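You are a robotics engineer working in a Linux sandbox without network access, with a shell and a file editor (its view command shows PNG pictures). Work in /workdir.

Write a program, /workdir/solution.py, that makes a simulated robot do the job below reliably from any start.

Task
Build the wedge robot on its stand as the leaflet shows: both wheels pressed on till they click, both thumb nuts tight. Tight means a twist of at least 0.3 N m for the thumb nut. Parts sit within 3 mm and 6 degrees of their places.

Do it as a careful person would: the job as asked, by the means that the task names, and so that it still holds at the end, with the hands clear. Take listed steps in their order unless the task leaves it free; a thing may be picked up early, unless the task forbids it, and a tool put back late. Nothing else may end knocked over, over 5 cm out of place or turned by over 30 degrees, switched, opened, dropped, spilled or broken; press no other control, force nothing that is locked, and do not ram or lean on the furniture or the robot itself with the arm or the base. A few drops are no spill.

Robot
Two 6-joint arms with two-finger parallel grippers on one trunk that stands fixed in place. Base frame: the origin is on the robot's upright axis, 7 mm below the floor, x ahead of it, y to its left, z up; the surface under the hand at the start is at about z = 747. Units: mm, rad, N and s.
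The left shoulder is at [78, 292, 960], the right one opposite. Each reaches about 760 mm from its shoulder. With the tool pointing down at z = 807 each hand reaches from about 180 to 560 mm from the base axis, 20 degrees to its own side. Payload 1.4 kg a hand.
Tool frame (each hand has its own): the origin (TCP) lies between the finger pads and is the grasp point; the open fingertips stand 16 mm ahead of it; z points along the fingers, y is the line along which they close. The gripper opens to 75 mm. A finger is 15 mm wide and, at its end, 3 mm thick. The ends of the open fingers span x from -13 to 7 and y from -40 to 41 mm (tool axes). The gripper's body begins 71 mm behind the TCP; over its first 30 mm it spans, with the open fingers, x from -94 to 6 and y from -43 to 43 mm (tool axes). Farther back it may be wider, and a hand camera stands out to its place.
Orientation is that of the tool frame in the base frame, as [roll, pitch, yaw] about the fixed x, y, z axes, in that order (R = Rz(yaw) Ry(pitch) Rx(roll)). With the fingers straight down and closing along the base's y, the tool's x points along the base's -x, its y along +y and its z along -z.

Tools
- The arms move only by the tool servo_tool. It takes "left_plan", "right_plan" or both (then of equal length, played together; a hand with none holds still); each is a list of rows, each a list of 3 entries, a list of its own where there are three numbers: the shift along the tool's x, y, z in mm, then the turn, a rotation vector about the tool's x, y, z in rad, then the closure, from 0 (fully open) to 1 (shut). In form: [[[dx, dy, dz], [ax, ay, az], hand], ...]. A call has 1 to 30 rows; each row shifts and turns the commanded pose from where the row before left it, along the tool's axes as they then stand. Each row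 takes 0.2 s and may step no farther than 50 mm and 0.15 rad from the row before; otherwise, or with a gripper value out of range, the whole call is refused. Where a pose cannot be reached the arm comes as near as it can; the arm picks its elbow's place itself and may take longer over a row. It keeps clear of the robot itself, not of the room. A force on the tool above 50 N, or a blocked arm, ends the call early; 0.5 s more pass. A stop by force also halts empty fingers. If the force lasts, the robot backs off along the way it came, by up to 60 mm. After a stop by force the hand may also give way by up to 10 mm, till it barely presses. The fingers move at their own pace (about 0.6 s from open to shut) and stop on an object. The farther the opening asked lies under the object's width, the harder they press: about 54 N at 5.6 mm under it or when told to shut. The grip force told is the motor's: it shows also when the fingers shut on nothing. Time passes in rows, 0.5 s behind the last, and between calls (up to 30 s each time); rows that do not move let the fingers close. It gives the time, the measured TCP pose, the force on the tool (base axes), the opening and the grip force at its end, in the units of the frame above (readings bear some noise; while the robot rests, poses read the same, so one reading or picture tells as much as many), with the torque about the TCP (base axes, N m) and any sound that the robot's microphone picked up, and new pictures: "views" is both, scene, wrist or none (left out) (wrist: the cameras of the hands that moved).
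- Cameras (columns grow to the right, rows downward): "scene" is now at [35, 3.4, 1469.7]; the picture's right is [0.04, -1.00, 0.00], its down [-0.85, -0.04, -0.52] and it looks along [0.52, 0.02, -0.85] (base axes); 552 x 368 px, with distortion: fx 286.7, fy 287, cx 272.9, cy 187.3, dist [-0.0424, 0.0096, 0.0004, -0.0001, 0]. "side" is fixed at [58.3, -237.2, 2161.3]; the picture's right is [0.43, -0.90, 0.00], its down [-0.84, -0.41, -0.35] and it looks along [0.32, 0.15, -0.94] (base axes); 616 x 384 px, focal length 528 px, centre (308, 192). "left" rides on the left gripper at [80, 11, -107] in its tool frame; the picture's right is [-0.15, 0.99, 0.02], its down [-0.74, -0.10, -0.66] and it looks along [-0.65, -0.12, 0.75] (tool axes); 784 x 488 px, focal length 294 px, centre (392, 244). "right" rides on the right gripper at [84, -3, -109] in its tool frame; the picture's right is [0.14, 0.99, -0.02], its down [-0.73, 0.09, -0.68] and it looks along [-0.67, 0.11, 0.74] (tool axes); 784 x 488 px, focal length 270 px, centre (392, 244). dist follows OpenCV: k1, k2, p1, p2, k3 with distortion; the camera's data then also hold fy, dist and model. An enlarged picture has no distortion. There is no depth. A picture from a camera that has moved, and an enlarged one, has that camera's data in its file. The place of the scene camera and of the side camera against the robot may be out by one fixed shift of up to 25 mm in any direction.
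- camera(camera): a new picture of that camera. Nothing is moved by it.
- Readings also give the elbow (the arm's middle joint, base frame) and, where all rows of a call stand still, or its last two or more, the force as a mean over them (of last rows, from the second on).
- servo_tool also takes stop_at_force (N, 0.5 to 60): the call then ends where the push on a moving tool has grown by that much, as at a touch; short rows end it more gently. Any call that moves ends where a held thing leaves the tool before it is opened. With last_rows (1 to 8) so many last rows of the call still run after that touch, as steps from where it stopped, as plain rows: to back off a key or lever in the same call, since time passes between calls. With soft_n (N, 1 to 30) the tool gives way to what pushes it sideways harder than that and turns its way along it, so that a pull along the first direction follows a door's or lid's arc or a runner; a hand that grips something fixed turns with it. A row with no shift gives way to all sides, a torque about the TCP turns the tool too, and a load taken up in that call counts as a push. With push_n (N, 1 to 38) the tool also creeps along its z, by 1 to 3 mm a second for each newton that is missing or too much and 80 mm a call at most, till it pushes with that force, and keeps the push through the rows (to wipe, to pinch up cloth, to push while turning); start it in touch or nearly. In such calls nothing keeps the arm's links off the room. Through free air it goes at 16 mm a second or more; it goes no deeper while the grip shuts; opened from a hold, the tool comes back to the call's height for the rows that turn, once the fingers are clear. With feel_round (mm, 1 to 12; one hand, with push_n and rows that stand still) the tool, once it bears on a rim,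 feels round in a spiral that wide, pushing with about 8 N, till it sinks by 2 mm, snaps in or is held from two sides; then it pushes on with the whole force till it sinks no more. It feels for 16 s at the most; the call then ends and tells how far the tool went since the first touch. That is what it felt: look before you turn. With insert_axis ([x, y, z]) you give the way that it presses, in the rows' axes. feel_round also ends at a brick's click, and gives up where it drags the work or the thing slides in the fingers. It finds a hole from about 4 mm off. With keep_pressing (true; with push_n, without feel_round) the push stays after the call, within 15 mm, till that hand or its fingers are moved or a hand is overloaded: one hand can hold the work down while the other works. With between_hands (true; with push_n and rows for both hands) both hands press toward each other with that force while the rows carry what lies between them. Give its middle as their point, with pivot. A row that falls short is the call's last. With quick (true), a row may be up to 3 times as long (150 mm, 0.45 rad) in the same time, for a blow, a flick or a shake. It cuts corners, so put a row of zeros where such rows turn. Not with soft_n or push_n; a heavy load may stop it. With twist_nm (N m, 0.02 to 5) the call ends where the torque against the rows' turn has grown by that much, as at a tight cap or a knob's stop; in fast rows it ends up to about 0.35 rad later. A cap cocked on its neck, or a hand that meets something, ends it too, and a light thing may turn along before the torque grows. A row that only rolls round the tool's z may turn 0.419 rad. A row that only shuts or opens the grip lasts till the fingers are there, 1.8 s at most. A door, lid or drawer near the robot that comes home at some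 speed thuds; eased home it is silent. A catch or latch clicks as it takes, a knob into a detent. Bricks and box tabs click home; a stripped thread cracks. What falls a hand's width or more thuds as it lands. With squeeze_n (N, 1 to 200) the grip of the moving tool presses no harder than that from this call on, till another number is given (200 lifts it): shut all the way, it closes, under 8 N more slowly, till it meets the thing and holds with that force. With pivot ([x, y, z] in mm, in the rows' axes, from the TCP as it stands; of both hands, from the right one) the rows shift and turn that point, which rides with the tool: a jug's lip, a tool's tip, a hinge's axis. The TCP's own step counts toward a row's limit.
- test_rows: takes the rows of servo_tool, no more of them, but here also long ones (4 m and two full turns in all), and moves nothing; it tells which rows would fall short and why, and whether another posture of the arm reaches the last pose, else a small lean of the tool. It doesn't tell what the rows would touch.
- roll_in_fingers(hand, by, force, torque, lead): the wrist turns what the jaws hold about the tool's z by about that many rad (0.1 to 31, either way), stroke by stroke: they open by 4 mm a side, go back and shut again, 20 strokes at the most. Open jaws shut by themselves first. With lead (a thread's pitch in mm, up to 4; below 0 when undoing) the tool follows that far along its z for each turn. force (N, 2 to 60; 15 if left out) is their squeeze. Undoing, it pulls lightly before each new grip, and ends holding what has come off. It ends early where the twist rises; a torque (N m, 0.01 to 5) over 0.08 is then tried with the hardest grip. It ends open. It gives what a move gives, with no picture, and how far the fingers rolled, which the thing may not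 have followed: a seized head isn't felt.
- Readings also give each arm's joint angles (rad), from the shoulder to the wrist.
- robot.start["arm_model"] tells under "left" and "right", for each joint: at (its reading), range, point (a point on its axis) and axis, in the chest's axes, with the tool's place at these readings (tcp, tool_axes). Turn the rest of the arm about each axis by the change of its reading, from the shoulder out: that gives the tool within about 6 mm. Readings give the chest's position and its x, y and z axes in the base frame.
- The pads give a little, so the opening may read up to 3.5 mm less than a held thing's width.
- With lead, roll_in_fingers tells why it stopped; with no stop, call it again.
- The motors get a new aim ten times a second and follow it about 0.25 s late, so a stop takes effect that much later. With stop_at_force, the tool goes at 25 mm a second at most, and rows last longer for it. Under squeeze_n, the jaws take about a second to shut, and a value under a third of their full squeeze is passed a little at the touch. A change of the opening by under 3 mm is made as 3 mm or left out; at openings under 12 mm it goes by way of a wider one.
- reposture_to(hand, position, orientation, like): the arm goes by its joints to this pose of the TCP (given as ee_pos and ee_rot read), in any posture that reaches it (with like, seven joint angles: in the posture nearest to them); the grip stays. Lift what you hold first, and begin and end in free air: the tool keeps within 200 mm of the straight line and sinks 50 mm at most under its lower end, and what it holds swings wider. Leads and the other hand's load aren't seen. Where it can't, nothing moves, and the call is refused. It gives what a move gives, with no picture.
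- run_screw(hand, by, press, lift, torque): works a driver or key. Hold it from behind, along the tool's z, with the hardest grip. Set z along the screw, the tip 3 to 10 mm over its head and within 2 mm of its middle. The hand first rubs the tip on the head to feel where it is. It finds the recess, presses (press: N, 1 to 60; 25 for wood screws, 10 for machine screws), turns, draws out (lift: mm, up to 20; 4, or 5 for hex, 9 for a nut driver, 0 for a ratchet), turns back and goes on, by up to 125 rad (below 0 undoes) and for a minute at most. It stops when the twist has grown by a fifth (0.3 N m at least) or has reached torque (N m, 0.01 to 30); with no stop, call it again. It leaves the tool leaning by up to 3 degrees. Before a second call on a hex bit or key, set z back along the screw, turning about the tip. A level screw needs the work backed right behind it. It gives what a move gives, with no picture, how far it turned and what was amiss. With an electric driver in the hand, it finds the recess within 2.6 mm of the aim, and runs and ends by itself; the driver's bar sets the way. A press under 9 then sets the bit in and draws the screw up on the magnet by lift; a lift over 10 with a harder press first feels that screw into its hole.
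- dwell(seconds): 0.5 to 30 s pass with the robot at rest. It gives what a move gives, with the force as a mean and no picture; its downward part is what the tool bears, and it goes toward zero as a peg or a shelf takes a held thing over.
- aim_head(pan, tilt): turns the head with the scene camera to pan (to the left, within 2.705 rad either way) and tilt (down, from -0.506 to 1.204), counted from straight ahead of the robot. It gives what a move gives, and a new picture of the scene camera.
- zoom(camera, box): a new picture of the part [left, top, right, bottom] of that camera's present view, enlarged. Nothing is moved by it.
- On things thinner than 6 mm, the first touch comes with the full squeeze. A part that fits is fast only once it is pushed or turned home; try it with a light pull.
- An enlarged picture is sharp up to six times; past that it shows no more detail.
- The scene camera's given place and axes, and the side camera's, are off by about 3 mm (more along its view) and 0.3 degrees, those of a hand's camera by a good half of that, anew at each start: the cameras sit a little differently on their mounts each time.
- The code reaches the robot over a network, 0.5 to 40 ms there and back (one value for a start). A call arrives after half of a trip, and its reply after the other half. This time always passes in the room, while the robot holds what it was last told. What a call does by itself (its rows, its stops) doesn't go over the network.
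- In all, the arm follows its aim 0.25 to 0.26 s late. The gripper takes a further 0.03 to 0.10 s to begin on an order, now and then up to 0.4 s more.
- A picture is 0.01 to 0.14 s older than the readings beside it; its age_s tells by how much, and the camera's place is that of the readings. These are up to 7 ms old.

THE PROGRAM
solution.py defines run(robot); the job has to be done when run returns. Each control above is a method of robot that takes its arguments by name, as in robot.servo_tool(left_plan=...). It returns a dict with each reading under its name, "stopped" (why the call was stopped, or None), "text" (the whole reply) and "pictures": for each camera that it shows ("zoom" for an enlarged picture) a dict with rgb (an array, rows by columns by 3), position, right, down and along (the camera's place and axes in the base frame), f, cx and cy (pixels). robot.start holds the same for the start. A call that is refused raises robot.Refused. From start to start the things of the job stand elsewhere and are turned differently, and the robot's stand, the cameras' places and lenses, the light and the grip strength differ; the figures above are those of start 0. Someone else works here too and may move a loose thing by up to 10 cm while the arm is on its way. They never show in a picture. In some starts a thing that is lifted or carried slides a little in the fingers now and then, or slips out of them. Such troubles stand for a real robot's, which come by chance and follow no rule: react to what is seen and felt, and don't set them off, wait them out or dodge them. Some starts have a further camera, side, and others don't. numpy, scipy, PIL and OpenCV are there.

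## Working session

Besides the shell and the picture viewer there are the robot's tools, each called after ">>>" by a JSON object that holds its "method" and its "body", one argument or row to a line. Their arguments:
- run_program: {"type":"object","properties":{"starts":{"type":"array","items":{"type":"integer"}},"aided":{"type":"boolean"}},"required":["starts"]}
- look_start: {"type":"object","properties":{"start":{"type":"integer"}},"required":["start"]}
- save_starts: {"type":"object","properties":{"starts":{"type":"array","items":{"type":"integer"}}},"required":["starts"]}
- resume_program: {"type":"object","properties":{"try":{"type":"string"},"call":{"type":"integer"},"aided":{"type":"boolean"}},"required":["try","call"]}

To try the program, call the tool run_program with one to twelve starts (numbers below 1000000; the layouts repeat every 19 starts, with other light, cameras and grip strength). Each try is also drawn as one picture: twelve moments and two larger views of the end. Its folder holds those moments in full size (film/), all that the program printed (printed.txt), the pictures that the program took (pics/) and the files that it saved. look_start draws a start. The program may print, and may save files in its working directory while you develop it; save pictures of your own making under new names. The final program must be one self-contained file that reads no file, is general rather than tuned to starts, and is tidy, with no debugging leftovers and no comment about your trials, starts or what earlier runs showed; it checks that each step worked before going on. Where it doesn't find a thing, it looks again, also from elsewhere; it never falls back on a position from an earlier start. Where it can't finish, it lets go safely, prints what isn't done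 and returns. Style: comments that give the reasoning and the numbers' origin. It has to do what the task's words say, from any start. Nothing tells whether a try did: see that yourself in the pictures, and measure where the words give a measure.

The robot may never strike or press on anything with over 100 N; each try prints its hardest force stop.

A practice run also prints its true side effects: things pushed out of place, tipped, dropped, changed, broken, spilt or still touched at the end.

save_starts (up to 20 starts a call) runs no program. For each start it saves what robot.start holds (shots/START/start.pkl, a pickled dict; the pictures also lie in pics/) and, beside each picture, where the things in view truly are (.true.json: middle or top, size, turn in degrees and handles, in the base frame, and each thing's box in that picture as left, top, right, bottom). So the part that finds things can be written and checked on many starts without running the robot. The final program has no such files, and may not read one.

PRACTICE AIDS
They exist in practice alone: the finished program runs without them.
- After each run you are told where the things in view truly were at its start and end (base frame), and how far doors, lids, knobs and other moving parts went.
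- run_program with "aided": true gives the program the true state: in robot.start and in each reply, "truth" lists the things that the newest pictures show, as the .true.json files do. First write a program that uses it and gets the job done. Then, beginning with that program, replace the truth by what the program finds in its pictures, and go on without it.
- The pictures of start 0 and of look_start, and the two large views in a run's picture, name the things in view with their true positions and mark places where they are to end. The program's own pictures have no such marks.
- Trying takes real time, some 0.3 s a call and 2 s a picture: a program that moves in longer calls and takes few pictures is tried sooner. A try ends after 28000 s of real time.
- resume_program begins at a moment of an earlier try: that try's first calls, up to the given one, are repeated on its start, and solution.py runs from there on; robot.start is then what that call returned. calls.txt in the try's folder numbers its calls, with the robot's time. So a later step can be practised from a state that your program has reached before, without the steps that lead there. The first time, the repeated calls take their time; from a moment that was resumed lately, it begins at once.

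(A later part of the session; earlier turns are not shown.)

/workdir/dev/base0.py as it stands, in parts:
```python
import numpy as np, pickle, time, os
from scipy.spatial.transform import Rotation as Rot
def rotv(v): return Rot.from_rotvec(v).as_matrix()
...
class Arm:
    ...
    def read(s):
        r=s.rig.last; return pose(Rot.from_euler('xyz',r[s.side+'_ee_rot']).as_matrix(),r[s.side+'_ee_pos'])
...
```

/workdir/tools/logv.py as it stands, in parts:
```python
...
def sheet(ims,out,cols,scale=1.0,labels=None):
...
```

View /workdir/tmp/a.png

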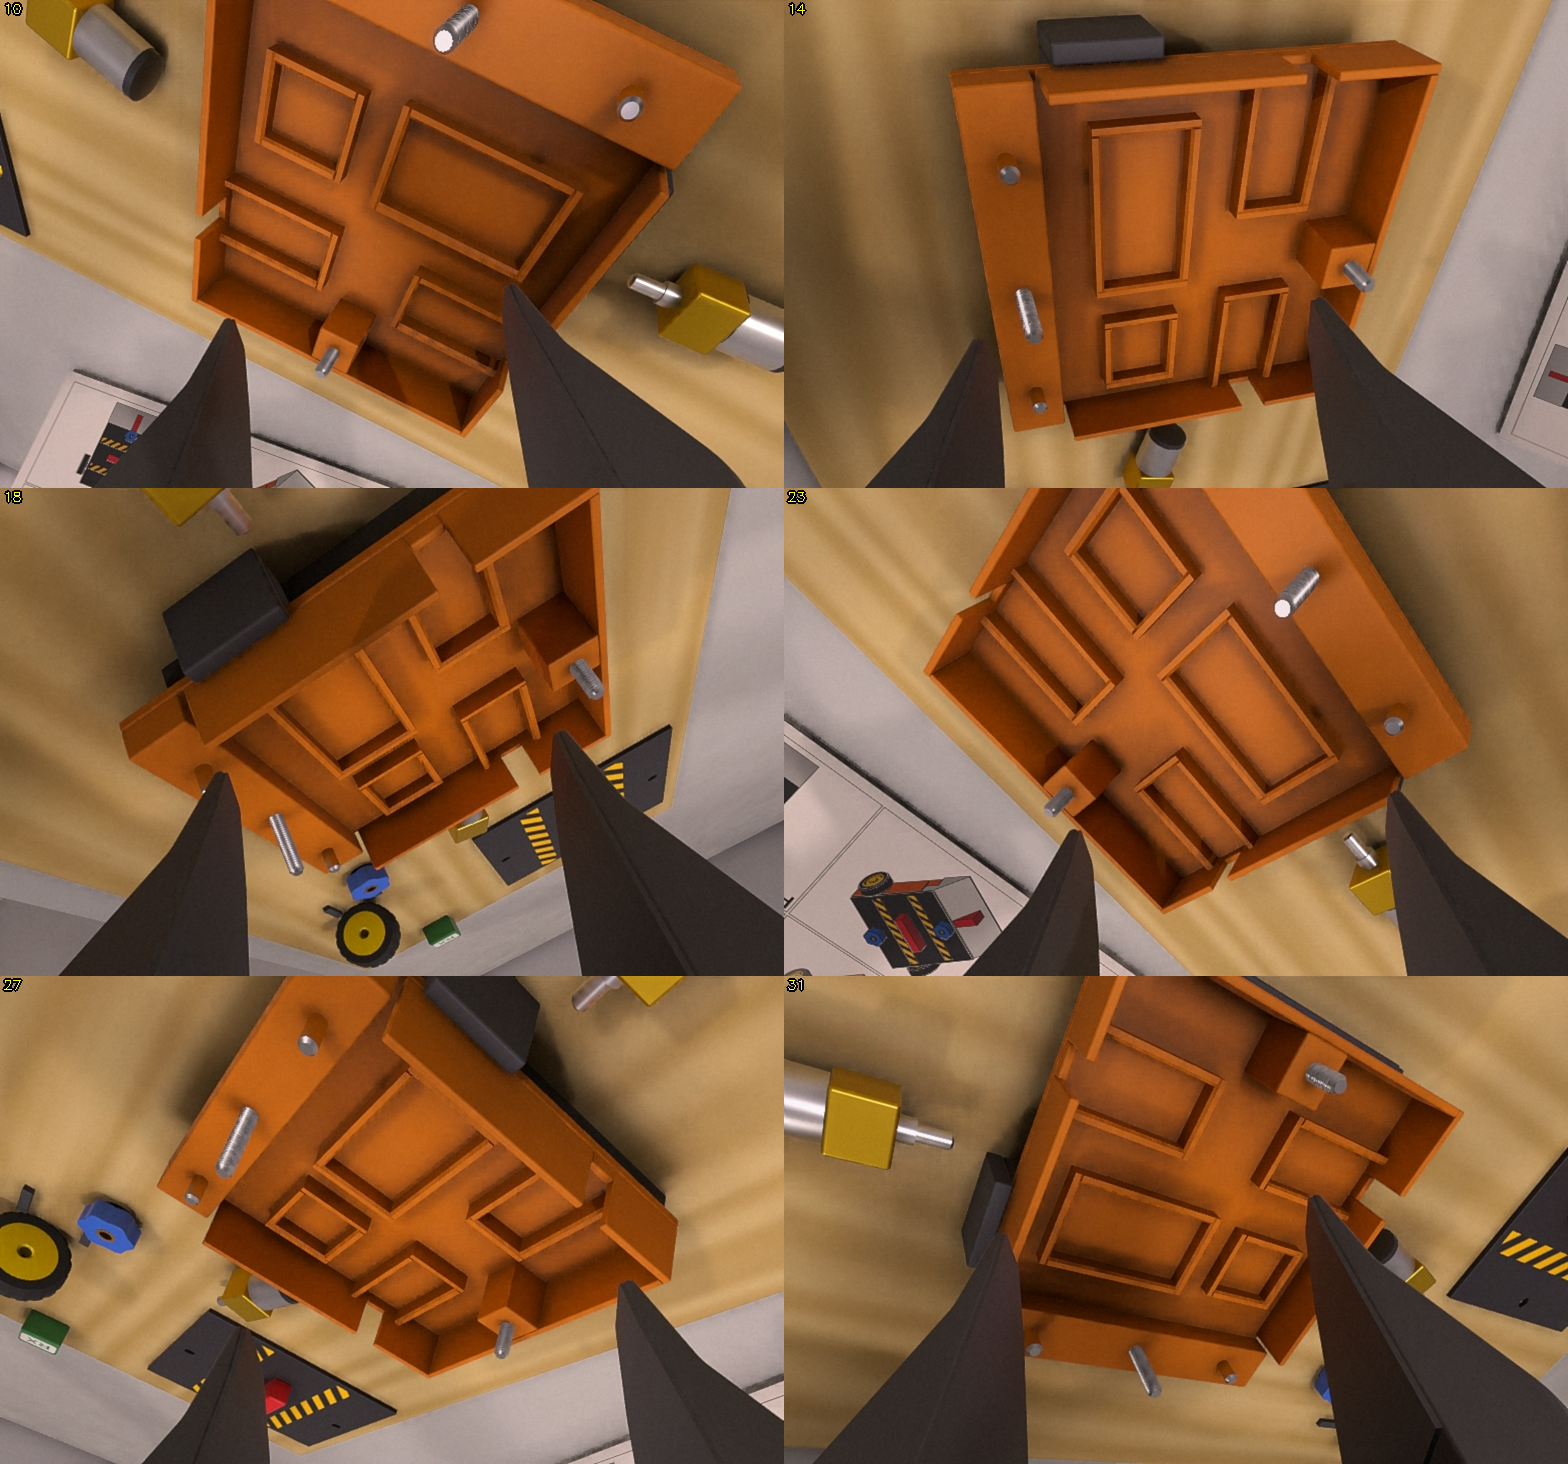

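```bash
cd /workdir && mkdir -p src && cat > src/a_geom.py <<'EOF'
import cv2
import numpy as np
from scipy.spatial.transform import Rotation

# ---------------------------------------------------------------- geometry

DEG = np.pi / 180
EX, EY, EZ = np.eye(3)
norm = np.linalg.norm


def rotv(v):
    return cv2.Rodrigues(np.asarray(v, float))[0]


def rot_log(R):
    return Rotation.from_matrix(R).as_rotvec()


def rz(angle):
    return rotv([0, 0, angle])


def unit(v):
    v = np.asarray(v, float)
    return v / (norm(v, axis=-1, keepdims=True) + 1e-12)


def wrap(angle):
    return (angle + np.pi) % (2 * np.pi) - np.pi


def pose(R=None, p=(0, 0, 0)):
    T = np.eye(4)
    if R is not None:
        T[:3, :3] = R
    T[:3, 3] = p
    return T


def shift(*p):
    return pose(None, p)


def turn(*v):
    return pose(rotv(v))


def inv(T):
    return pose(T[:3, :3].T, -T[:3, :3].T @ T[:3, 3])


def apply(T, points):
    return np.asarray(points, float) @ T[:3, :3].T + T[:3, 3]


def as_pose(six):
    """A pose from a shift and a rotation vector."""
    return pose(rotv(six[3:]), six[:3])


def as_six(T):
    return np.r_[T[:3, 3], rot_log(T[:3, :3])]


def between(a, b):
    """The least rotation that takes direction a to direction b."""
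    axis = np.cross(a, b)
    return rotv(unit(axis) * np.arctan2(norm(axis), np.dot(a, b)))


def angle_between(a, b):
    return np.arctan2(norm(np.cross(a, b)), np.dot(a, b))


def heading(v):
    return np.arctan2(v[1], v[0])


def rowdot(a, b):
    return np.einsum('...i,...i->...', a, b)

EOF
cat > src/b_shape.py <<'EOF'

# ------------------------------------------------------------ edge models

# A tone is a mix of R, G and B that is higher inside an edge than outside it,
# whatever lies behind (wood, table, chassis, fingers). ANY takes any contrast.
ANY = (0, 0, 0)
BLUE = (-.8, 0, .8)
GREEN = (-.6, 1.2, -.6)
RED = (.7, -1, .3)
YELLOW = (.4, .4, -.8)
LIGHT = (.58, .58, .58)
DARK = (-.58, -.58, -.58)
CORNER, MARK, ROUND = 0, 1, 2


class Shape:
    """A part as points along its edges, and as convex solids that hide things.

    A CORNER joins two faces and may be rounded off, a MARK lies on a face or in
    a hollow, and a ROUND edge is a cylinder's outline, which moves with the eye.
    """

    def __init__(self, step=2.0):
        self.step = step
        self.rows = []
        self.solids = []
        self.hulls = []

    def add(self, at, along, face1, face2, out, kind, radius=0., tone=ANY, weight=1.):
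        count = len(at)
        columns = (at, along, face1, face2, out, tone, (kind, radius, weight))
        self.rows.append(np.stack([np.broadcast_to(np.asarray(c, float), (count, 3)) for c in columns], 1))

    def line(self, a, b, face1, face2, out, kind, **style):
        a, b = np.asarray(a, float), np.asarray(b, float)
        count = max(1, int(norm(b - a) / self.step + .137))
        at = a + np.outer((np.arange(count) + .5) / count, b - a)
        self.add(at, unit(b - a), face1, face2, out, kind, **style)

    def solid(self, corners, slack=.12):
        corners = np.asarray(corners, float)
        planes = np.unique(np.round(ConvexHull(corners).equations, 5), axis=0)
        planes[:, 3] += slack
        self.solids.append(planes)
        self.hulls.append(corners)

    def prism(self, outline, lo, hi, frame=np.eye(4), stands=False, hides=True, **style):
        """An anticlockwise outline drawn along z. If it stands on a face, its foot is a hollow edge."""
        R = frame[:3, :3]
        foot, top = (apply(frame, [(x, y, z) for x, y in outline]) for z in (lo, hi))
        sides = unit(np.cross(np.roll(foot, -1, 0) - foot, R[:, 2]))
        for i, side in enumerate(sides):
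            j = (i + 1) % len(foot)
            self.line(top[i], top[j], side, R[:, 2], side, CORNER, **style)
            self.line(foot[j], top[j], side, sides[j], side, CORNER, **style)
            if stands:
                self.line(foot[i], foot[j], side, R[:, 2], side - R[:, 2], MARK,
                          tone=style.get('tone', ANY), weight=.5)
            else:
                self.line(foot[i], foot[j], side, -R[:, 2], side, CORNER, **style)
        if hides:
            self.solid(np.vstack([foot, top]), .12 + .42 * style.get('radius', 0))

    def box(self, xs, ys, zs, **style):
        (x0, x1), (y0, y1) = sorted(xs), sorted(ys)
        self.prism([(x0, y0), (x1, y0), (x1, y1), (x0, y1)], *zs, **style)

    def loop(self, radii, z, frame, facing, kind, **style):
        """A closed curve round z, on a face that looks up (facing 1) or down (-1)."""
        R = frame[:3, :3]
        if np.isscalar(radii):
            radii = np.full(max(14, 2 * int(np.pi * radii / self.step + .137)), radii)
        angles = np.arange(len(radii)) * 2 * np.pi / len(radii)
        at = apply(frame, np.c_[radii * np.cos(angles), radii * np.sin(angles), 0 * angles + z])
        along = unit(np.roll(at, -1, 0) - np.roll(at, 1, 0))
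        out = np.cross(along, R[:, 2])
        self.add(at, along, out if kind == CORNER else facing * R[:, 2], facing * R[:, 2], out, kind, **style)

    def cylinder(self, r, lo, hi, frame=np.eye(4), ends=(-1, 1), radius=0., **style):
        axis = frame[:3, 2]
        a, b = apply(frame, [(0, 0, lo + radius), (0, 0, hi - radius)])
        for sense in (1, -1):
            self.line(a, b, axis, axis, sense * axis, ROUND, radius=r, **style)
        for end in ends:
            self.loop(r, hi if end > 0 else lo, frame, end, CORNER, radius=radius, **style)
        self.drum(r, lo, hi, frame, .12 + .42 * radius)

    def drum(self, r, lo, hi, frame=np.eye(4), slack=.12):
        angles = np.arange(20) * np.pi / 10
        self.solid(apply(frame, [(r * np.cos(a), r * np.sin(a), z) for a in angles for z in (lo, hi)]), slack)

    def patch(self, outline, z, trim=0., **style):
        """Paint on a face that looks up; trim leaves its rounded corners out."""
        corners = np.array([(x, y, z) for x, y in outline], float)
        for a, b in zip(corners, np.roll(corners, -1, 0)):
            along = unit(b - a)
            self.line(a + trim * along, b - trim * along, EZ, EZ, np.cross(along, EZ), MARK, **style)

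    def finish(self, scale=1.):
        table = np.concatenate(self.rows) if self.rows else np.zeros((0, 7, 3))
        self.at, self.along, self.face1, self.face2, self.out, self.tone = table[:, :6].transpose(1, 0, 2).copy()
        self.kind, self.radius, self.weight = table[:, 6].T.copy()
        self.at *= scale
        self.radius *= scale
        self.solids = [planes * (1, 1, 1, scale) for planes in self.solids]
        self.hulls = [corners * scale for corners in self.hulls]
        self.corners = np.vstack(self.hulls)
        self.middle = (self.corners.min(0) + self.corners.max(0)) / 2
        self.reach = norm(self.corners - self.middle, axis=1).max()
        return self

    def hides(self, points, eye):
        """Which of these points the solids hide from the eye (all in the part's frame)."""
        hidden = np.zeros(len(points), bool)
        for planes in self.solids:
            near = points @ planes[:, :3].T + planes[:, 3]
            far = planes[:, :3] @ eye + planes[:, 3]
            cross = near / np.where(near == far, 1e-9, near - far)
            enter = np.where(near > far, cross, 0).max(1)
            leave = np.where(near < far, cross, 1).min(1)
            hidden |= (np.maximum(enter, 0) < np.minimum(leave, 1)) & ~((near > 0) & (far > 0)).any(1)
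        return hidden

    def gap(self, points):
        """About how far these points (part's frame) are outside the part."""
        return np.min([(points @ planes[:, :3].T + planes[:, 3]).max(1) for planes in self.solids], axis=0)

    def seen_from(self, eye):
        """The visible edge points: place, direction, outward side, tone, weight and number."""
        look = unit(eye - self.at)
        open1, open2 = rowdot(look, self.face1), rowdot(look, self.face2)
        corner, mark, round_ = (self.kind == k for k in (CORNER, MARK, ROUND))
        outline = corner & (open1 * open2 <= 0)
        crease = corner & (open1 > 0) & (open2 > 0)
        bisector = self.face1 + self.face2
        across = unit(np.cross(self.along, look))
        out = np.where(outline[:, None], across * np.sign(rowdot(across, bisector))[:, None], self.out)
        out[crease] = unit(bisector[crease])
        out[round_] = unit(np.cross(self.out[round_], look[round_]))
        # A rounded corner is a thin cylinder set in from the sharp one.
        inset = corner[:, None] * bisector / (1.001 + rowdot(self.face1, self.face2))[:, None]
        at = self.at + self.radius[:, None] * (out - inset)
        # Gloss on a rounded crease blurs its place, so such creases count less.
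        weight = self.weight / np.where(crease, 1 + (2.5 * self.radius) ** 2, 1)
        keep = np.flatnonzero(outline | crease | round_ | (mark & (open1 > .1) & (open2 > .1)))
        keep = keep[~self.hides(at[keep] + .2 * look[keep], eye)]
        tone = self.tone * ~crease[:, None]
        return at[keep], self.along[keep], out[keep], tone[keep], weight[keep], keep

EOF
cat > src/d_view.py <<'EOF'

# ---------------------------------------------------- pictures and fitting

class View:
    """A picture without distortion, and the pose T of its camera."""

    def __init__(self, picture, T=None):
        self.rgb = np.ascontiguousarray(picture['rgb'])
        self.height, self.width = self.rgb.shape[:2]
        self.f = picture['f']
        # The given centre counts from a pixel's corner, arrays from its middle.
        self.centre = np.array([picture['cx'], picture['cy']]) - .5
        self.T = camera_pose(picture) if T is None else T
        self.covered = np.zeros(self.rgb.shape[:2], np.uint8)
        self.blurs = {}

    def blurred(self, sigma):
        if sigma not in self.blurs:
            self.blurs[sigma] = cv2.GaussianBlur(self.rgb.astype(np.float32), (0, 0), sigma)
        return self.blurs[sigma]

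    def pixels(self, local):
        return self.centre + self.f * local[..., :2] / np.maximum(local[..., 2:], 5)

    def project(self, points):
        return self.pixels(apply(inv(self.T), points))

    def ray(self, pixel):
        flat = (np.asarray(pixel, float) - self.centre) / self.f
        return unit(np.concatenate([flat, np.ones(flat.shape[:-1] + (1,))], -1) @ self.T[:3, :3].T)

    def on_level(self, pixel, z):
        ray = self.ray(pixel)
        return self.T[:3, 3] + ray * (z - self.T[2, 3]) / np.minimum(ray[..., 2:], -1e-3)

    def pixels_per_mm(self, point):
        return self.f / max(apply(inv(self.T), point)[2], 20)

    def shows(self, pixels, margin=3):
        u, v = np.round(pixels).astype(int).T
        inside = (u >= margin) & (v >= margin) & (u < self.width - margin) & (v < self.height - margin)
        return inside & (self.covered[v.clip(0, self.height - 1), u.clip(0, self.width - 1)] == 0)

    def cover(self, corners, margin=0):
        """Blank out a convex body, with a margin in pixels."""
        hull = cv2.convexHull(np.round(self.project(corners)).clip(-2e4, 2e4).astype(np.int32))
        cv2.fillConvexPoly(self.covered, hull, 1)
        if margin >= 1:
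            cv2.polylines(self.covered, [hull], True, 1, int(2 * margin))


def camera_pose(picture):
    axes = np.array([picture['right'], picture['down'], picture['along']], float).T
    return pose(Rotation.from_matrix(axes).as_matrix(), picture['position'])


class Edges:
    """Where a part's edges would lie in a view, with the part at pose T."""

    def __init__(self, view, shape, T, others=()):
        self.view = view
        eye = view.T[:3, 3]
        at, along, out, tone, weight, index = shape.seen_from(apply(inv(T), eye))
        to_camera = inv(view.T) @ T
        local = apply(to_camera, at)
        keep = view.shows(view.pixels(local)) & (local[:, 2] > 20)
        for other, place in others:
            back = inv(place)
            keep[keep] = ~other.hides(apply(back @ T, at[keep]), apply(back, eye))
        self.share = weight[keep].sum() / max(weight.sum(), 1e-9)
        self.at, self.tone, self.index, local = at[keep], tone[keep], index[keep], local[keep]
        R = to_camera[:3, :3]
        self.pixel = view.pixels(local)
        self.zoom = view.f / local[:, 2]
        run = (view.pixels(local + .01 * along[keep] @ R.T) - self.pixel) * 100
        self.run = unit(run)
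        normal = self.run[:, ::-1] * (1, -1)
        outward = rowdot(view.pixels(local + .01 * out[keep] @ R.T) - self.pixel, normal)
        self.normal = normal * np.where(outward < 0, -1, 1)[:, None]
        # An edge that points at the eye crowds its points together; they then count less.
        self.spacing = norm(run, axis=1) * shape.step
        self.weight = weight[keep] * np.minimum(1, norm(run, axis=1) / self.zoom) * shape.step
        pull = np.c_[self.normal, -rowdot(self.normal, local[:, :2]) / local[:, 2]] * self.zoom[:, None] @ R
        self.slope = np.c_[pull, np.cross(self.at, pull)]

    def search(self, span, keep=4):
        """The strongest steps of colour within span pixels across each point: offsets and strengths."""
        stride = 1. if span < 14 else 2.
        image = self.view.blurred(.8 * stride)
        count = int(np.ceil(span / stride)) + 2
        offsets = np.arange(-count, count + 1) * stride
        grid = self.pixel[:, None] + offsets[None, :, None] * self.normal[:, None]
        aside = (self.run * np.clip(self.spacing / 5, .5, 2)[:, None])[:, None]
        profile = np.mean([cv2.remap(image, (grid + k * aside).astype(np.float32), None, cv2.INTER_LINEAR,
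                                     borderMode=cv2.BORDER_REPLICATE) for k in (-2, -1, 0, 1, 2)], axis=0)
        fall = profile[:, :-2] - profile[:, 2:]
        size = norm(fall, axis=2)
        toned = rowdot(fall, self.tone[:, None])
        strength = np.where(self.tone.any(1)[:, None], np.minimum(size, 2.5 * toned), size)
        before, mid, after = strength[:, :-2], strength[:, 1:-1], strength[:, 2:]
        contrast = mid / (profile[:, 2:-2].max(2) + 30)
        # 4 % is what grain and wood figure reach; from 20 % on an edge is beyond doubt.
        score = np.where((mid >= before) & (mid > after), np.clip((contrast - .04) / .16, 0, 1.5), 0)
        place = offsets[2:-2] + stride * .5 * (after - before) / np.maximum(2 * mid - before - after, 1e-6)
        best = np.argsort(-score, axis=1)[:, :keep]
        score = np.take_along_axis(score, best, 1)
        mid = np.take_along_axis(mid, best, 1) * (score > 0)
        place = np.where(score > 0, np.take_along_axis(place, best, 1), 1e3)
        # Sharpening puts a faint echo some three pixels beside each strong edge.
        beside = np.abs(place[:, :, None] - place[:, None]) < 5 * stride
        echo = (beside & (mid[:, :, None] < .3 * mid[:, None])).any(2)
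        return np.where(echo, 1e3, place), np.sqrt(np.minimum(score, 1)) * ~echo


class Fit:
    """A fitted pose, the share of its edges that were found, and how much edge (mm) was in view."""

    def __init__(self, T, support=0., length=0., information=None):
        self.T, self.support, self.length, self.information = T, support, length, information


def belief(mm, rad, frame=np.eye(4)):
    """Information on a small move of a part, from spreads along the axes of a frame given in the part's."""
    R, p = frame[:3, :3], frame[:3, 3]
    change = np.zeros((6, 6))
    change[:3, :3] = change[3:, 3:] = R.T
    change[:3, 3:] = R.T @ np.cross(p, np.eye(3))
    spread = np.r_[np.broadcast_to(mm, 3), np.broadcast_to(rad, 3)]
    return change.T @ np.diag(spread ** -2.) @ change


def fit(views, shape, T, prior, span=3., others=(), expected=None):
    """Move a part from T till its edges lie on the views'. They are sought within span mm."""
    expected = T if expected is None else expected
    information, support, length = prior, 0., 0.
    while True:
        last = span < .45
        slopes, places, strengths, weights, widths, errors = [], [], [], [], [], []
        for view in views:
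            edges = Edges(view, shape, T, others)
            if len(edges.at) < 3:
                continue
            place, strength = edges.search(np.clip(span * np.median(edges.zoom), 3, 45))
            slopes.append(edges.slope)
            places.append(place)
            strengths.append(strength)
            weights.append(edges.weight)
            widths.append(np.maximum(span * edges.zoom * .5, .9))
            # An edge is good to 0.3 pixel and 0.08 mm of model, and errs alike over some 8 mm.
            errors.append(np.hypot(.3, .08 * edges.zoom))
        if not slopes:
            return Fit(T, 0., 0., prior)
        slope, place, strength, weight, width, error = (
            np.concatenate(x) for x in (slopes, places, strengths, weights, widths, errors))
        off = -as_six(inv(T) @ expected)
        move, rows = np.zeros(6), np.arange(len(place))
        for narrowing in (1.5, 1.2, 1, .85, .7, .7):
            miss = place - (slope @ move)[:, None]
            trust = strength / (1 + (miss / (width[:, None] * narrowing)) ** 2) ** 2
            pick = trust.argmax(1)
            w = trust[rows, pick] * weight / 8 / error ** 2
            information = prior + slope.T @ (slope * w[:, None])
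            move = np.linalg.solve(information, slope.T @ (w * place[rows, pick]) - prior @ off)
        T = T @ as_pose(move)
        if last:
            hit = np.abs(place - (slope @ move)[:, None]) < 3 * error[:, None]
            length = weight.sum()
            support = (weight * (hit * np.minimum(1, 2 * strength)).max(1)).sum() / length
            return Fit(T, support, length / len(views), information)
        span *= .55


class Matcher:
    """Slides a part's edges over a coarse copy of a view, to come within fit's span."""

    def __init__(self, view, point, grain):
        self.view = view
        self.cell = max(1., grain * view.pixels_per_mm(point))
        size = (int(view.width / self.cell), int(view.height / self.cell))
        self.factor = np.array(size) / (view.width, view.height)
        small = cv2.GaussianBlur(cv2.resize(view.rgb, size, interpolation=cv2.INTER_AREA).astype(np.float32),
                                 (0, 0), .6)
        level = small.max(2, keepdims=True) + 30
        self.du, self.dv = (cv2.Sobel(small, cv2.CV_32F, a, 1 - a) / (4 * level) for a in (1, 0))
        self.blank = cv2.resize(view.covered, size, interpolation=cv2.INTER_NEAREST) > 0
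        self.maps = {}

    def response(self, tone, sector):
        key = (tone, sector if any(tone) else sector % 8)
        if key not in self.maps:
            c, s = np.cos(sector * np.pi / 8), np.sin(sector * np.pi / 8)
            across, along = -(c * self.du + s * self.dv), c * self.dv - s * self.du
            if any(tone):
                strength = across @ np.array(tone) - np.abs(along @ np.array(tone))
            else:
                strength = norm(across, axis=2) - 1.5 * norm(along, axis=2)
            strength = np.maximum(strength, 0).astype(np.float32)
            strength = strength / (strength + .12)
            strength[self.blank] = .15
            self.maps[key] = np.pad(cv2.GaussianBlur(strength, (0, 0), .7), 1, constant_values=.15)
        return self.maps[key]

    def slide(self, shape, T, span, others=(), level=False):
        """The best score within span mm across the view, and the pose for it (at T's height if level)."""
        view = self.view
        edges = Edges(view, shape, T, others)
        if len(edges.at) < 8:
            return 0., T
        middle = apply(T, shape.middle)
        count = int(np.ceil(span * view.pixels_per_mm(middle) / self.cell))
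        steps = np.arange(-count, count + 1)
        some = slice(None, None, 1 + len(edges.at) // 350)
        cells = np.round((edges.pixel[some] + .5) * self.factor + .5).astype(int)
        sectors = np.round(heading(edges.normal[some].T) * 8 / np.pi).astype(int) % 16
        weight = edges.weight[some]
        kinds, kind = np.unique(np.c_[edges.tone[some], sectors], axis=0, return_inverse=True)
        total = np.zeros((len(steps), len(steps)))
        for k, row in enumerate(kinds):
            response = self.response(tuple(row[:3]), int(row[3]))
            these = kind.ravel() == k
            u = (cells[these, 0, None] + steps).clip(0, response.shape[1] - 1)
            v = (cells[these, 1, None] + steps).clip(0, response.shape[0] - 1)
            total += np.tensordot(weight[these], response[v[:, :, None], u[:, None, :]], 1)
        v, u = np.unravel_index(total.argmax(), total.shape)
        pixel = view.project(middle) + steps[[u, v]] / self.factor
        eye = view.T[:3, 3]
        if level:
            moved = shift(*(view.on_level(pixel, middle[2]) - middle)) @ T
        else:
            moved = shift(*eye) @ pose(between(middle - eye, view.ray(pixel))) @ shift(*-eye) @ T
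        return total.max() / weight.sum(), moved


def seek(view, shape, guesses, prior, span, others=(), level=False, grain=1.2, tries=3):
    """Fit the most promising of several rough poses, each first slid by up to span mm."""
    matcher = Matcher(view, apply(guesses[0], shape.middle), grain)
    slid = sorted((matcher.slide(shape, T, span, others, level) for T in guesses), key=lambda s: -s[0])
    fits = [fit([view], shape, T, prior, 2.5 * grain, others) for _, T in slid[:tries]]
    return max(fits, key=lambda f: f.support)

EOF
sed -i 's/^from scipy.spatial.transform import Rotation/from scipy.spatial import ConvexHull\nfrom scipy.spatial.transform import Rotation/' src/a_geom.py
cat > dev/models.py <<'EOF'
CH=dict(X=70,Y=75,floor=3,beam_y=-51,beam_z=15,wall=67,wall_z=27,wall_y0=-51,rear=72,slot0=25.5,slot1=36.5,slot_z=9,post=9,post_y=54,post_z=27,
 my=31,mw=11.6,mx=20,rail=3,mz=9,bx=-22.3,by=-19.5,bl=28.6,bw=15.6,bz=9,rx=39.5,ry=-19.5,rl=14.6,rw=12.6,
 sy=63,fy=-63,sr=2.8,sz=43,fz=43,px=48,py=-63,pr=2.8,pz=24,rad=.4)
def chassis(p=CH,scale=1.):
    globals().update(p)
    s=Shape(3.); k=dict(radius=rad)
    s.box((-X,X),(-Y,Y),(0,floor),weight=.5,**k)
    s.box((-X,X),(-Y,beam_y),(floor,beam_z),stands=True,**k)
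    s.box((-wall,wall),(rear,Y),(floor,wall_z),stands=True,**k)
    s.box((-post,post),(post_y,rear),(floor,post_z),stands=True,**k)
    for d in (1,-1):
        s.box((d*wall,d*X),(wall_y0,slot0),(floor,wall_z),stands=True,**k)
        s.box((d*wall,d*X),(slot1,Y),(floor,wall_z),stands=True,**k)
        s.box((d*wall,d*X),(slot0,slot1),(floor,slot_z),stands=True,**k)
        s.box((d*mx,d*(mx-rail)),(my-mw-rail,my+mw+rail),(floor,mz),stands=True,**k)
        for e in (1,-1):
            s.box((d*mx,d*wall),(my+e*mw,my+e*(mw+rail)),(floor,mz),stands=True,**k)
        for x,y,l,w in ((bx,by,bl,bw),(rx,ry,rl,rw)):
            s.box((x+d*l,x+d*(l+rail)),(y-w-rail,y+w+rail),(floor,bz),stands=True,**k)
            s.box((x-l,x+l),(y+d*w,y+d*(w+rail)),(floor,bz),stands=True,**k)
        s.cylinder(pr,beam_z,pz,shift(d*px,py,0),ends=(1,),radius=1.)
    s.cylinder(sr,post_z,sz,shift(0,sy,0),ends=(1,),radius=1.)
    s.cylinder(sr,beam_z,fz,shift(0,fy,0),ends=(1,),radius=1.)
    return s.finish(scale)
EOF
cat > tools/lib.py <<'EOF'
import sys,glob,os,pickle,time,json
sys.path.insert(0,'/workdir/tools')
from logv import sheet,ortho
for _f in sorted(glob.glob('/workdir/src/*.py')): exec(compile(open(_f).read(),_f,'exec'))
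np.set_printoptions(precision=2,suppress=True,linewidth=170)
def draw(view,items,others=(),up=1,cover=True):
    im=view.rgb.copy()
    if cover:
        cs,_=cv2.findContours(view.covered,cv2.RETR_LIST,cv2.CHAIN_APPROX_NONE); cv2.drawContours(im,cs,-1,(255,0,255),1)
    im=cv2.resize(im,None,fx=up,fy=up,interpolation=cv2.INTER_CUBIC)
    for k,(shape,T) in enumerate(items):
        e=Edges(view,shape,T,list(others)+[x for j,x in enumerate(items) if j!=k])
        if len(e.at)==0: continue
        pl,st=e.search(3); hit=(np.abs(pl)<3*np.hypot(.3,.08*e.zoom)[:,None]).any(1)
        for p,h in zip(e.pixel,hit):
            cv2.circle(im,tuple(np.round(((p+.5)*up-.5)*16).astype(int)),18,(0,255,0) if h else (0,100,255),-1,cv2.LINE_AA,4)
    return im
def six(T):
    s=as_six(T); s[3:]/=DEG; return s
def readpose(state,side): return pose(Rotation.from_euler('xyz',state[side+'_ee_rot']).as_matrix(),state[side+'_ee_pos'])
def bundle(build,P,free,items,span=1.,iters=3,sig=2.):
    """items: list of [view,T,scale]; refines P and T in place."""
    P0=dict(P)
    for it in range(iters):
        n=len(free); H=np.eye(n)/sig**2; g=np.array([(P0[k]-P[k]) for k in free])/sig**2
        cache={}; sup=[]
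        for item in items:
            view,T,s=item[:3]; oth=item[3] if len(item)>3 else ()
            if s not in cache:
                var=[]
                for k in free:
                    m=build({**P,k:P[k]+.002},s); m.solids=[]; var.append(m)
                cache[s]=(build(P,s),var)
            m,var=cache[s]
            F=fit([view],m,T,belief(20,.2),span,oth); item[1]=T=F.T; sup.append(F.support)
            e=Edges(view,m,T,oth)
            if len(e.at)<10: continue
            pl,st=e.search(np.clip(span*np.median(e.zoom),3,45))
            tr=st/(1+(pl/np.maximum(span*e.zoom*.5,.9)[:,None])**2)**2; pk=tr.argmax(1); r=np.arange(len(pk))
            w=tr[r,pk]*e.weight/8/np.hypot(.3,.08*e.zoom)**2; res=pl[r,pk]
            eye=apply(inv(T),view.T[:3,3]); Jp=np.zeros((len(res),n))
            for j,mv in enumerate(var):
                if len(mv.at)!=len(m.at): continue
                at,*_,idx=mv.seen_from(eye); full=np.full((len(m.at),3),np.nan); full[idx]=at
                d=rowdot((full[e.index]-e.at)/.002,e.slope[:,:3]); Jp[:,j]=np.where(np.abs(d)<10*e.zoom,d,0)
            Jp=np.nan_to_num(Jp); A=e.slope; AA=np.linalg.inv(A.T@(A*w[:,None])+belief(20,.2)); B=Jp.T@(A*w[:,None])
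            H+=Jp.T@(Jp*w[:,None])-B@AA@B.T; g+=Jp.T@(w*res)-B@AA@(A.T@(w*res))
        d=np.linalg.solve(H,g)
        for k,x in zip(free,d): P[k]+=1.3*x
    sd=np.sqrt(np.diag(np.linalg.inv(H)))
    print('span',span,'support',np.round(np.percentile(sup,[0,25,50,100]),2),' '.join(f'{k}={P[k]:.2f}'+(f'(±{e:.2f})' if e>.08 else '') for k,e in zip(free,sd)))
    return sup
EOF
cat > tmp/t1.py <<'EOF'
exec(open('tools/lib.py').read()); exec(open('dev/models.py').read())
L=pickle.load(open('runs/006_start2/log.pkl','rb'))
s=.996; m=chassis(CH,s); T0=pose(rz(-82*DEG),[419,-70,766.5]); print(len(m.at))
z=[(i,e) for i,e in enumerate(L) if e['name']=='zoom'][:8]
ims=[]
for i,e in z:
    v=View(e['pics']['zoom']); t=time.time()
    v.covered=cv2.dilate((v.rgb.astype(int).max(2)-v.rgb.min(2)<25)&(v.rgb.max(2)<80)*1,np.ones((1,1))) if 0 else v.covered
    c=apply(T0,m.middle); d=c-v.T[:3,3]
    G=[shift(*(c+unit(d)*k))@turn(*(unit(d)*a*DEG))@shift(*-c)@T0 for a in(-4,-2,0,2,4) for k in (-8,0,8)]
    F=seek(v,m,G,belief(15,.1),25); print(i,round(F.support,2),six(inv(T0)@F.T),time.time()-t)
    ims.append(draw(v,[(m,F.T)]))
sheet([ims[k] for k in (0,2,3,4)],'tmp/a.png',2)
EOF
python3 tmp/t1.py
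```

```text
2368
3 0.55 [ 16.85  -1.38 -12.9    0.5   -0.57   0.25] 0.3435096740722656
5 0.68 [16.14  1.77 -8.98  1.2  -0.95  0.41] 0.29200315475463867
10 0.36 [ 5.43  4.12 -3.48  1.21  0.36 -6.59] 0.3357114791870117
14 0.32 [14.14  5.93  3.51  3.61 -0.68 -5.36] 0.3244590759277344
18 0.27 [10.59  5.19  2.22  3.43 -1.45 -3.43] 0.3228871822357178
23 0.4 [ 9.64 -1.74 -1.27  1.17  1.86 -6.7 ] 0.3251760005950928
27 0.32 [ 4.82  3.05  0.24  4.4   0.37 -4.5 ] 0.3433547019958496
31 0.28 [ 6.04  5.89  9.66  0.7  -3.43 -4.01] 0.3293614387512207
```

View /workdir/tmp/a.png

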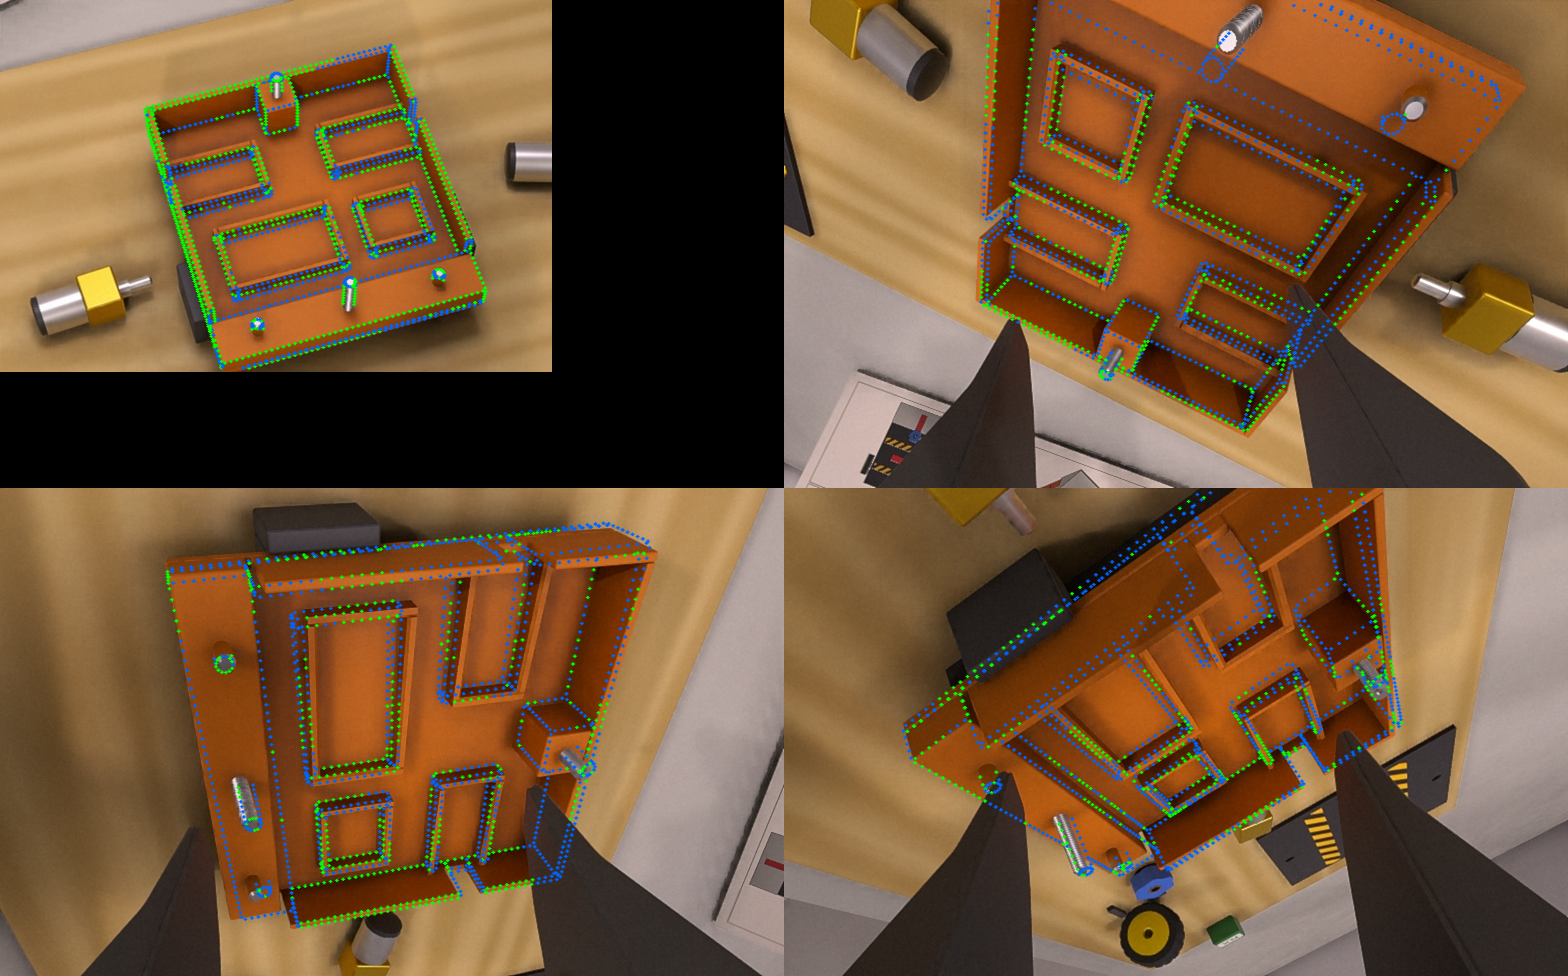

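```bash
cd /workdir && cat > tmp/t1.py <<'EOF'
exec(open('tools/lib.py').read()); exec(open('dev/models.py').read())
P=dict(CH); P.update(by=-16,ry=-16,my=34,slot0=28.5,slot1=39.5)
runs=[('runs/006_start2',.996,pose(rz(-82*DEG),[419,-70,766.5])),('runs/006_start15',735/780,pose(rz(-90*DEG),[340,-5,764.7])),('runs/004_start0',.960,pose(rz(-81*DEG),[478,-36,775.3]))]
far=[];near=[]
for r,s,T0 in runs:
    for e in pickle.load(open(r+'/log.pkl','rb')):
        if e['name']=='zoom' and 'chassis' in e['tag']:
            (far if e['args']['camera'] in('scene','side') else near).append([View(e['pics']['zoom']),T0,s,(),T0,e])
def init(items):
    ms={}
    for it in items:
        v,_,s,_,T0,e=it; m=ms.setdefault(s,chassis(P,s)); c=apply(T0,m.middle); d=c-v.T[:3,3]
        G=[shift(*(c+unit(d)*k))@turn(*(unit(d)*a*DEG))@shift(*-c)@T0 for a in(-6,-4,-2,0,2,4,6) for k in (-10,-5,0,5,10,20)]
        F=seek(v,m,G,belief(15,.1),25,tries=4); it[1]=F.T; print(round(F.support,2),end=' ')
    print()
init(far)
free=[k for k in P if k not in('X','rad','floor')]
for sp in (2,1.2,.7): bundle(chassis,P,free,far,sp,3)
init(near[::3])
for sp in (2,1.2,.7): bundle(chassis,P,free,near[::3],sp,3)
init(near)
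sup=bundle(chassis,P,free+['floor'],near+far,.7,2)
good=[x for x,s in zip(near+far,sup) if s>.6]
bundle(chassis,P,free+['floor'],good,.4,3)
pickle.dump((P,[(x[1],x[2]) for x in near+far]),open('tmp/ch.pkl','wb'))
sheet([draw(x[0],[(chassis(P,x[2]),x[1])]) for x in near[:4]],'tmp/a.png',2)
EOF
time python3 tmp/t1.py
```

```text
0.61 0.77 0.69 0.76 0.64 0.64 
span 2 support [0.72 0.73 0.76 0.93] Y=74.94 beam_y=-52.28 beam_z=16.16(±0.09) wall=67.28 wall_z=27.22 wall_y0=-49.75(±0.13) rear=72.06 slot0=28.83(±0.10) slot1=39.96(±0.12) slot_z=8.12(±0.38) post=8.76 post_y=53.28(±0.08) post_z=29.66(±0.15) my=33.92 mw=12.00 mx=19.37 rail=2.44 mz=10.54 bx=-21.95 by=-16.39 bl=29.26 bw=16.10 bz=8.52 rx=40.15 ry=-16.35 rl=15.24 rw=13.09 sy=63.77(±0.11) fy=-62.84(±0.08) sr=2.60 sz=43.63(±0.24) fz=41.21(±0.26) px=48.03 py=-62.96 pr=2.11 pz=26.71(±0.21)
span 1.2 support [0.71 0.73 0.77 0.95] Y=75.00 beam_y=-52.28 beam_z=15.29(±0.10) wall=67.24 wall_z=27.01 wall_y0=-49.89(±0.11) rear=72.07 slot0=28.76(±0.11) slot1=39.80(±0.14) slot_z=7.60(±0.41) post=8.77 post_y=53.32(±0.09) post_z=29.63(±0.16) my=33.92 mw=12.06 mx=19.33 rail=2.40 mz=10.41 bx=-21.94 by=-16.47 bl=29.34 bw=16.17 bz=7.93 rx=40.24 ry=-16.46 rl=15.35 rw=13.15 sy=63.92(±0.12) fy=-62.83(±0.09) sr=2.74 sz=43.12(±0.26) fz=39.88(±0.28) px=48.03 py=-63.13 pr=2.01 pz=26.24(±0.22)
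span 0.7 support [0.71 0.72 0.77 0.95] Y=75.03 beam_y=-52.28 beam_z=15.04(±0.10) wall=67.23 wall_z=26.97(±0.08) wall_y0=-49.95(±0.11) rear=72.09 slot0=28.76(±0.12) slot1=39.71(±0.13) slot_z=7.54(±0.40) post=8.77 post_y=53.35(±0.09) post_z=29.58(±0.17) my=33.94 mw=12.09 mx=19.32 rail=2.39 mz=10.40 bx=-21.95 by=-16.45 bl=29.36 bw=16.17 bz=7.81 rx=40.25 ry=-16.45 rl=15.37 rw=13.14 sy=63.99(±0.12) fy=-62.83(±0.10) sr=2.81 sz=42.92(±0.26) fz=39.44(±0.29) px=48.03 py=-63.16 pr=2.00 pz=25.99(±0.23)
0.62 0.65 0.5 0.47 0.59 0.53 0.55 0.62 0.78 0.6 0.65 0.61 0.56 0.49 0.63 0.49 0.42 0.53 0.65 0.44 0.69 0.6 0.63 0.64 0.6 0.57 0.65 0.47 0.59 0.75 
span 2 support [0.43 0.63 0.67 0.83] Y=75.03 beam_y=-52.15 beam_z=14.75 wall=67.13 wall_z=26.76 wall_y0=-49.88 rear=72.17 slot0=28.53 slot1=39.64 slot_z=8.10 post=8.83 post_y=53.18 post_z=28.05 my=33.89 mw=12.00 mx=19.36 rail=2.58 mz=11.07 bx=-21.94 by=-16.45 bl=28.95 bw=16.13 bz=8.15 rx=40.15 ry=-16.28 rl=15.04 rw=12.98 sy=63.14 fy=-62.95 sr=2.88 sz=41.50 fz=40.26 px=48.01 py=-62.97 pr=2.18 pz=26.30
span 1.2 support [0.42 0.67 0.71 0.87] Y=75.01 beam_y=-52.13 beam_z=14.75 wall=67.12 wall_z=26.80 wall_y0=-49.83 rear=72.15 slot0=28.48 slot1=39.65 slot_z=8.14 post=8.83 post_y=53.18 post_z=27.83 my=33.98 mw=12.08 mx=19.39 rail=2.60 mz=11.18 bx=-21.93 by=-16.44 bl=28.79 bw=16.14 bz=8.43 rx=40.02 ry=-16.13 rl=14.88 rw=12.83 sy=63.09 fy=-62.97 sr=2.92 sz=41.44 fz=41.02 px=48.01 py=-62.96 pr=2.11 pz=26.46
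span 0.7 support [0.41 0.68 0.71 0.86] Y=75.03 beam_y=-52.14 beam_z=14.72 wall=67.11 wall_z=26.77 wall_y0=-49.81 rear=72.14 slot0=28.46 slot1=39.69 slot_z=8.10 post=8.85 post_y=53.19 post_z=27.46 my=34.02 mw=12.11 mx=19.43 rail=2.62 mz=11.13 bx=-21.94 by=-16.42 bl=28.70 bw=16.06 bz=8.54 rx=39.93 ry=-16.08 rl=14.77 rw=12.73 sy=63.11 fy=-62.96 sr=2.96 sz=41.35 fz=41.06 px=48.02 py=-62.99 pr=2.07 pz=26.52
0.68 0.55 0.49 0.74 0.71 0.43 0.67 0.55 0.47 0.55 0.55 0.69 0.73 0.68 0.64 0.5 0.75 0.71 0.67 0.72 0.42 0.78 0.7 0.7 0.86 0.7 0.69 0.72 0.71 0.73 0.75 0.65 0.71 0.69 0.71 0.67 0.74 0.7 0.75 0.72 0.72 0.66 0.76 0.81 0.74 0.48 0.5 0.66 0.39 0.69 0.71 0.7 0.43 0.71 0.73 0.39 0.53 0.53 0.73 0.67 0.76 0.42 0.43 0.73 0.56 0.74 0.73 0.69 0.85 0.71 0.68 0.71 0.7 0.74 0.76 0.67 0.74 0.68 0.71 0.71 0.73 0.69 0.75 0.71 0.66 0.64 0.71 0.78 
span 0.7 support [0.38 0.67 0.71 0.88] Y=75.03 beam_y=-52.17 beam_z=15.41 wall=67.13 wall_z=27.52 wall_y0=-49.85 rear=72.09 slot0=28.42 slot1=39.65 slot_z=8.84 post=8.85 post_y=53.14 post_z=27.95 my=33.99 mw=12.10 mx=19.46 rail=2.64 mz=11.86 bx=-21.96 by=-16.38 bl=28.67 bw=15.93 bz=9.40 rx=39.94 ry=-16.10 rl=14.74 rw=12.66 sy=63.06 fy=-63.00 sr=2.96 sz=42.10 fz=41.82 px=48.04 py=-63.00 pr=2.08 pz=27.17 floor=3.80
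span 0.4 support [0.57 0.71 0.73 0.86] Y=75.02 beam_y=-52.21 beam_z=15.54 wall=67.14 wall_z=27.68 wall_y0=-49.88 rear=72.05 slot0=28.40 slot1=39.65 slot_z=9.03 post=8.92 post_y=53.15 post_z=27.56 my=33.97 mw=12.05 mx=19.53 rail=2.72 mz=11.99 bx=-21.94 by=-16.29 bl=28.59 bw=15.70 bz=9.80 rx=39.90 ry=-16.18 rl=14.66 rw=12.59 sy=63.07 fy=-63.04 sr=2.96 sz=42.26 fz=41.98 px=48.05 py=-63.03 pr=2.07 pz=27.28 floor=4.06
real	2m58.703s
user	3m41.998s
sys	0m0.715s
```

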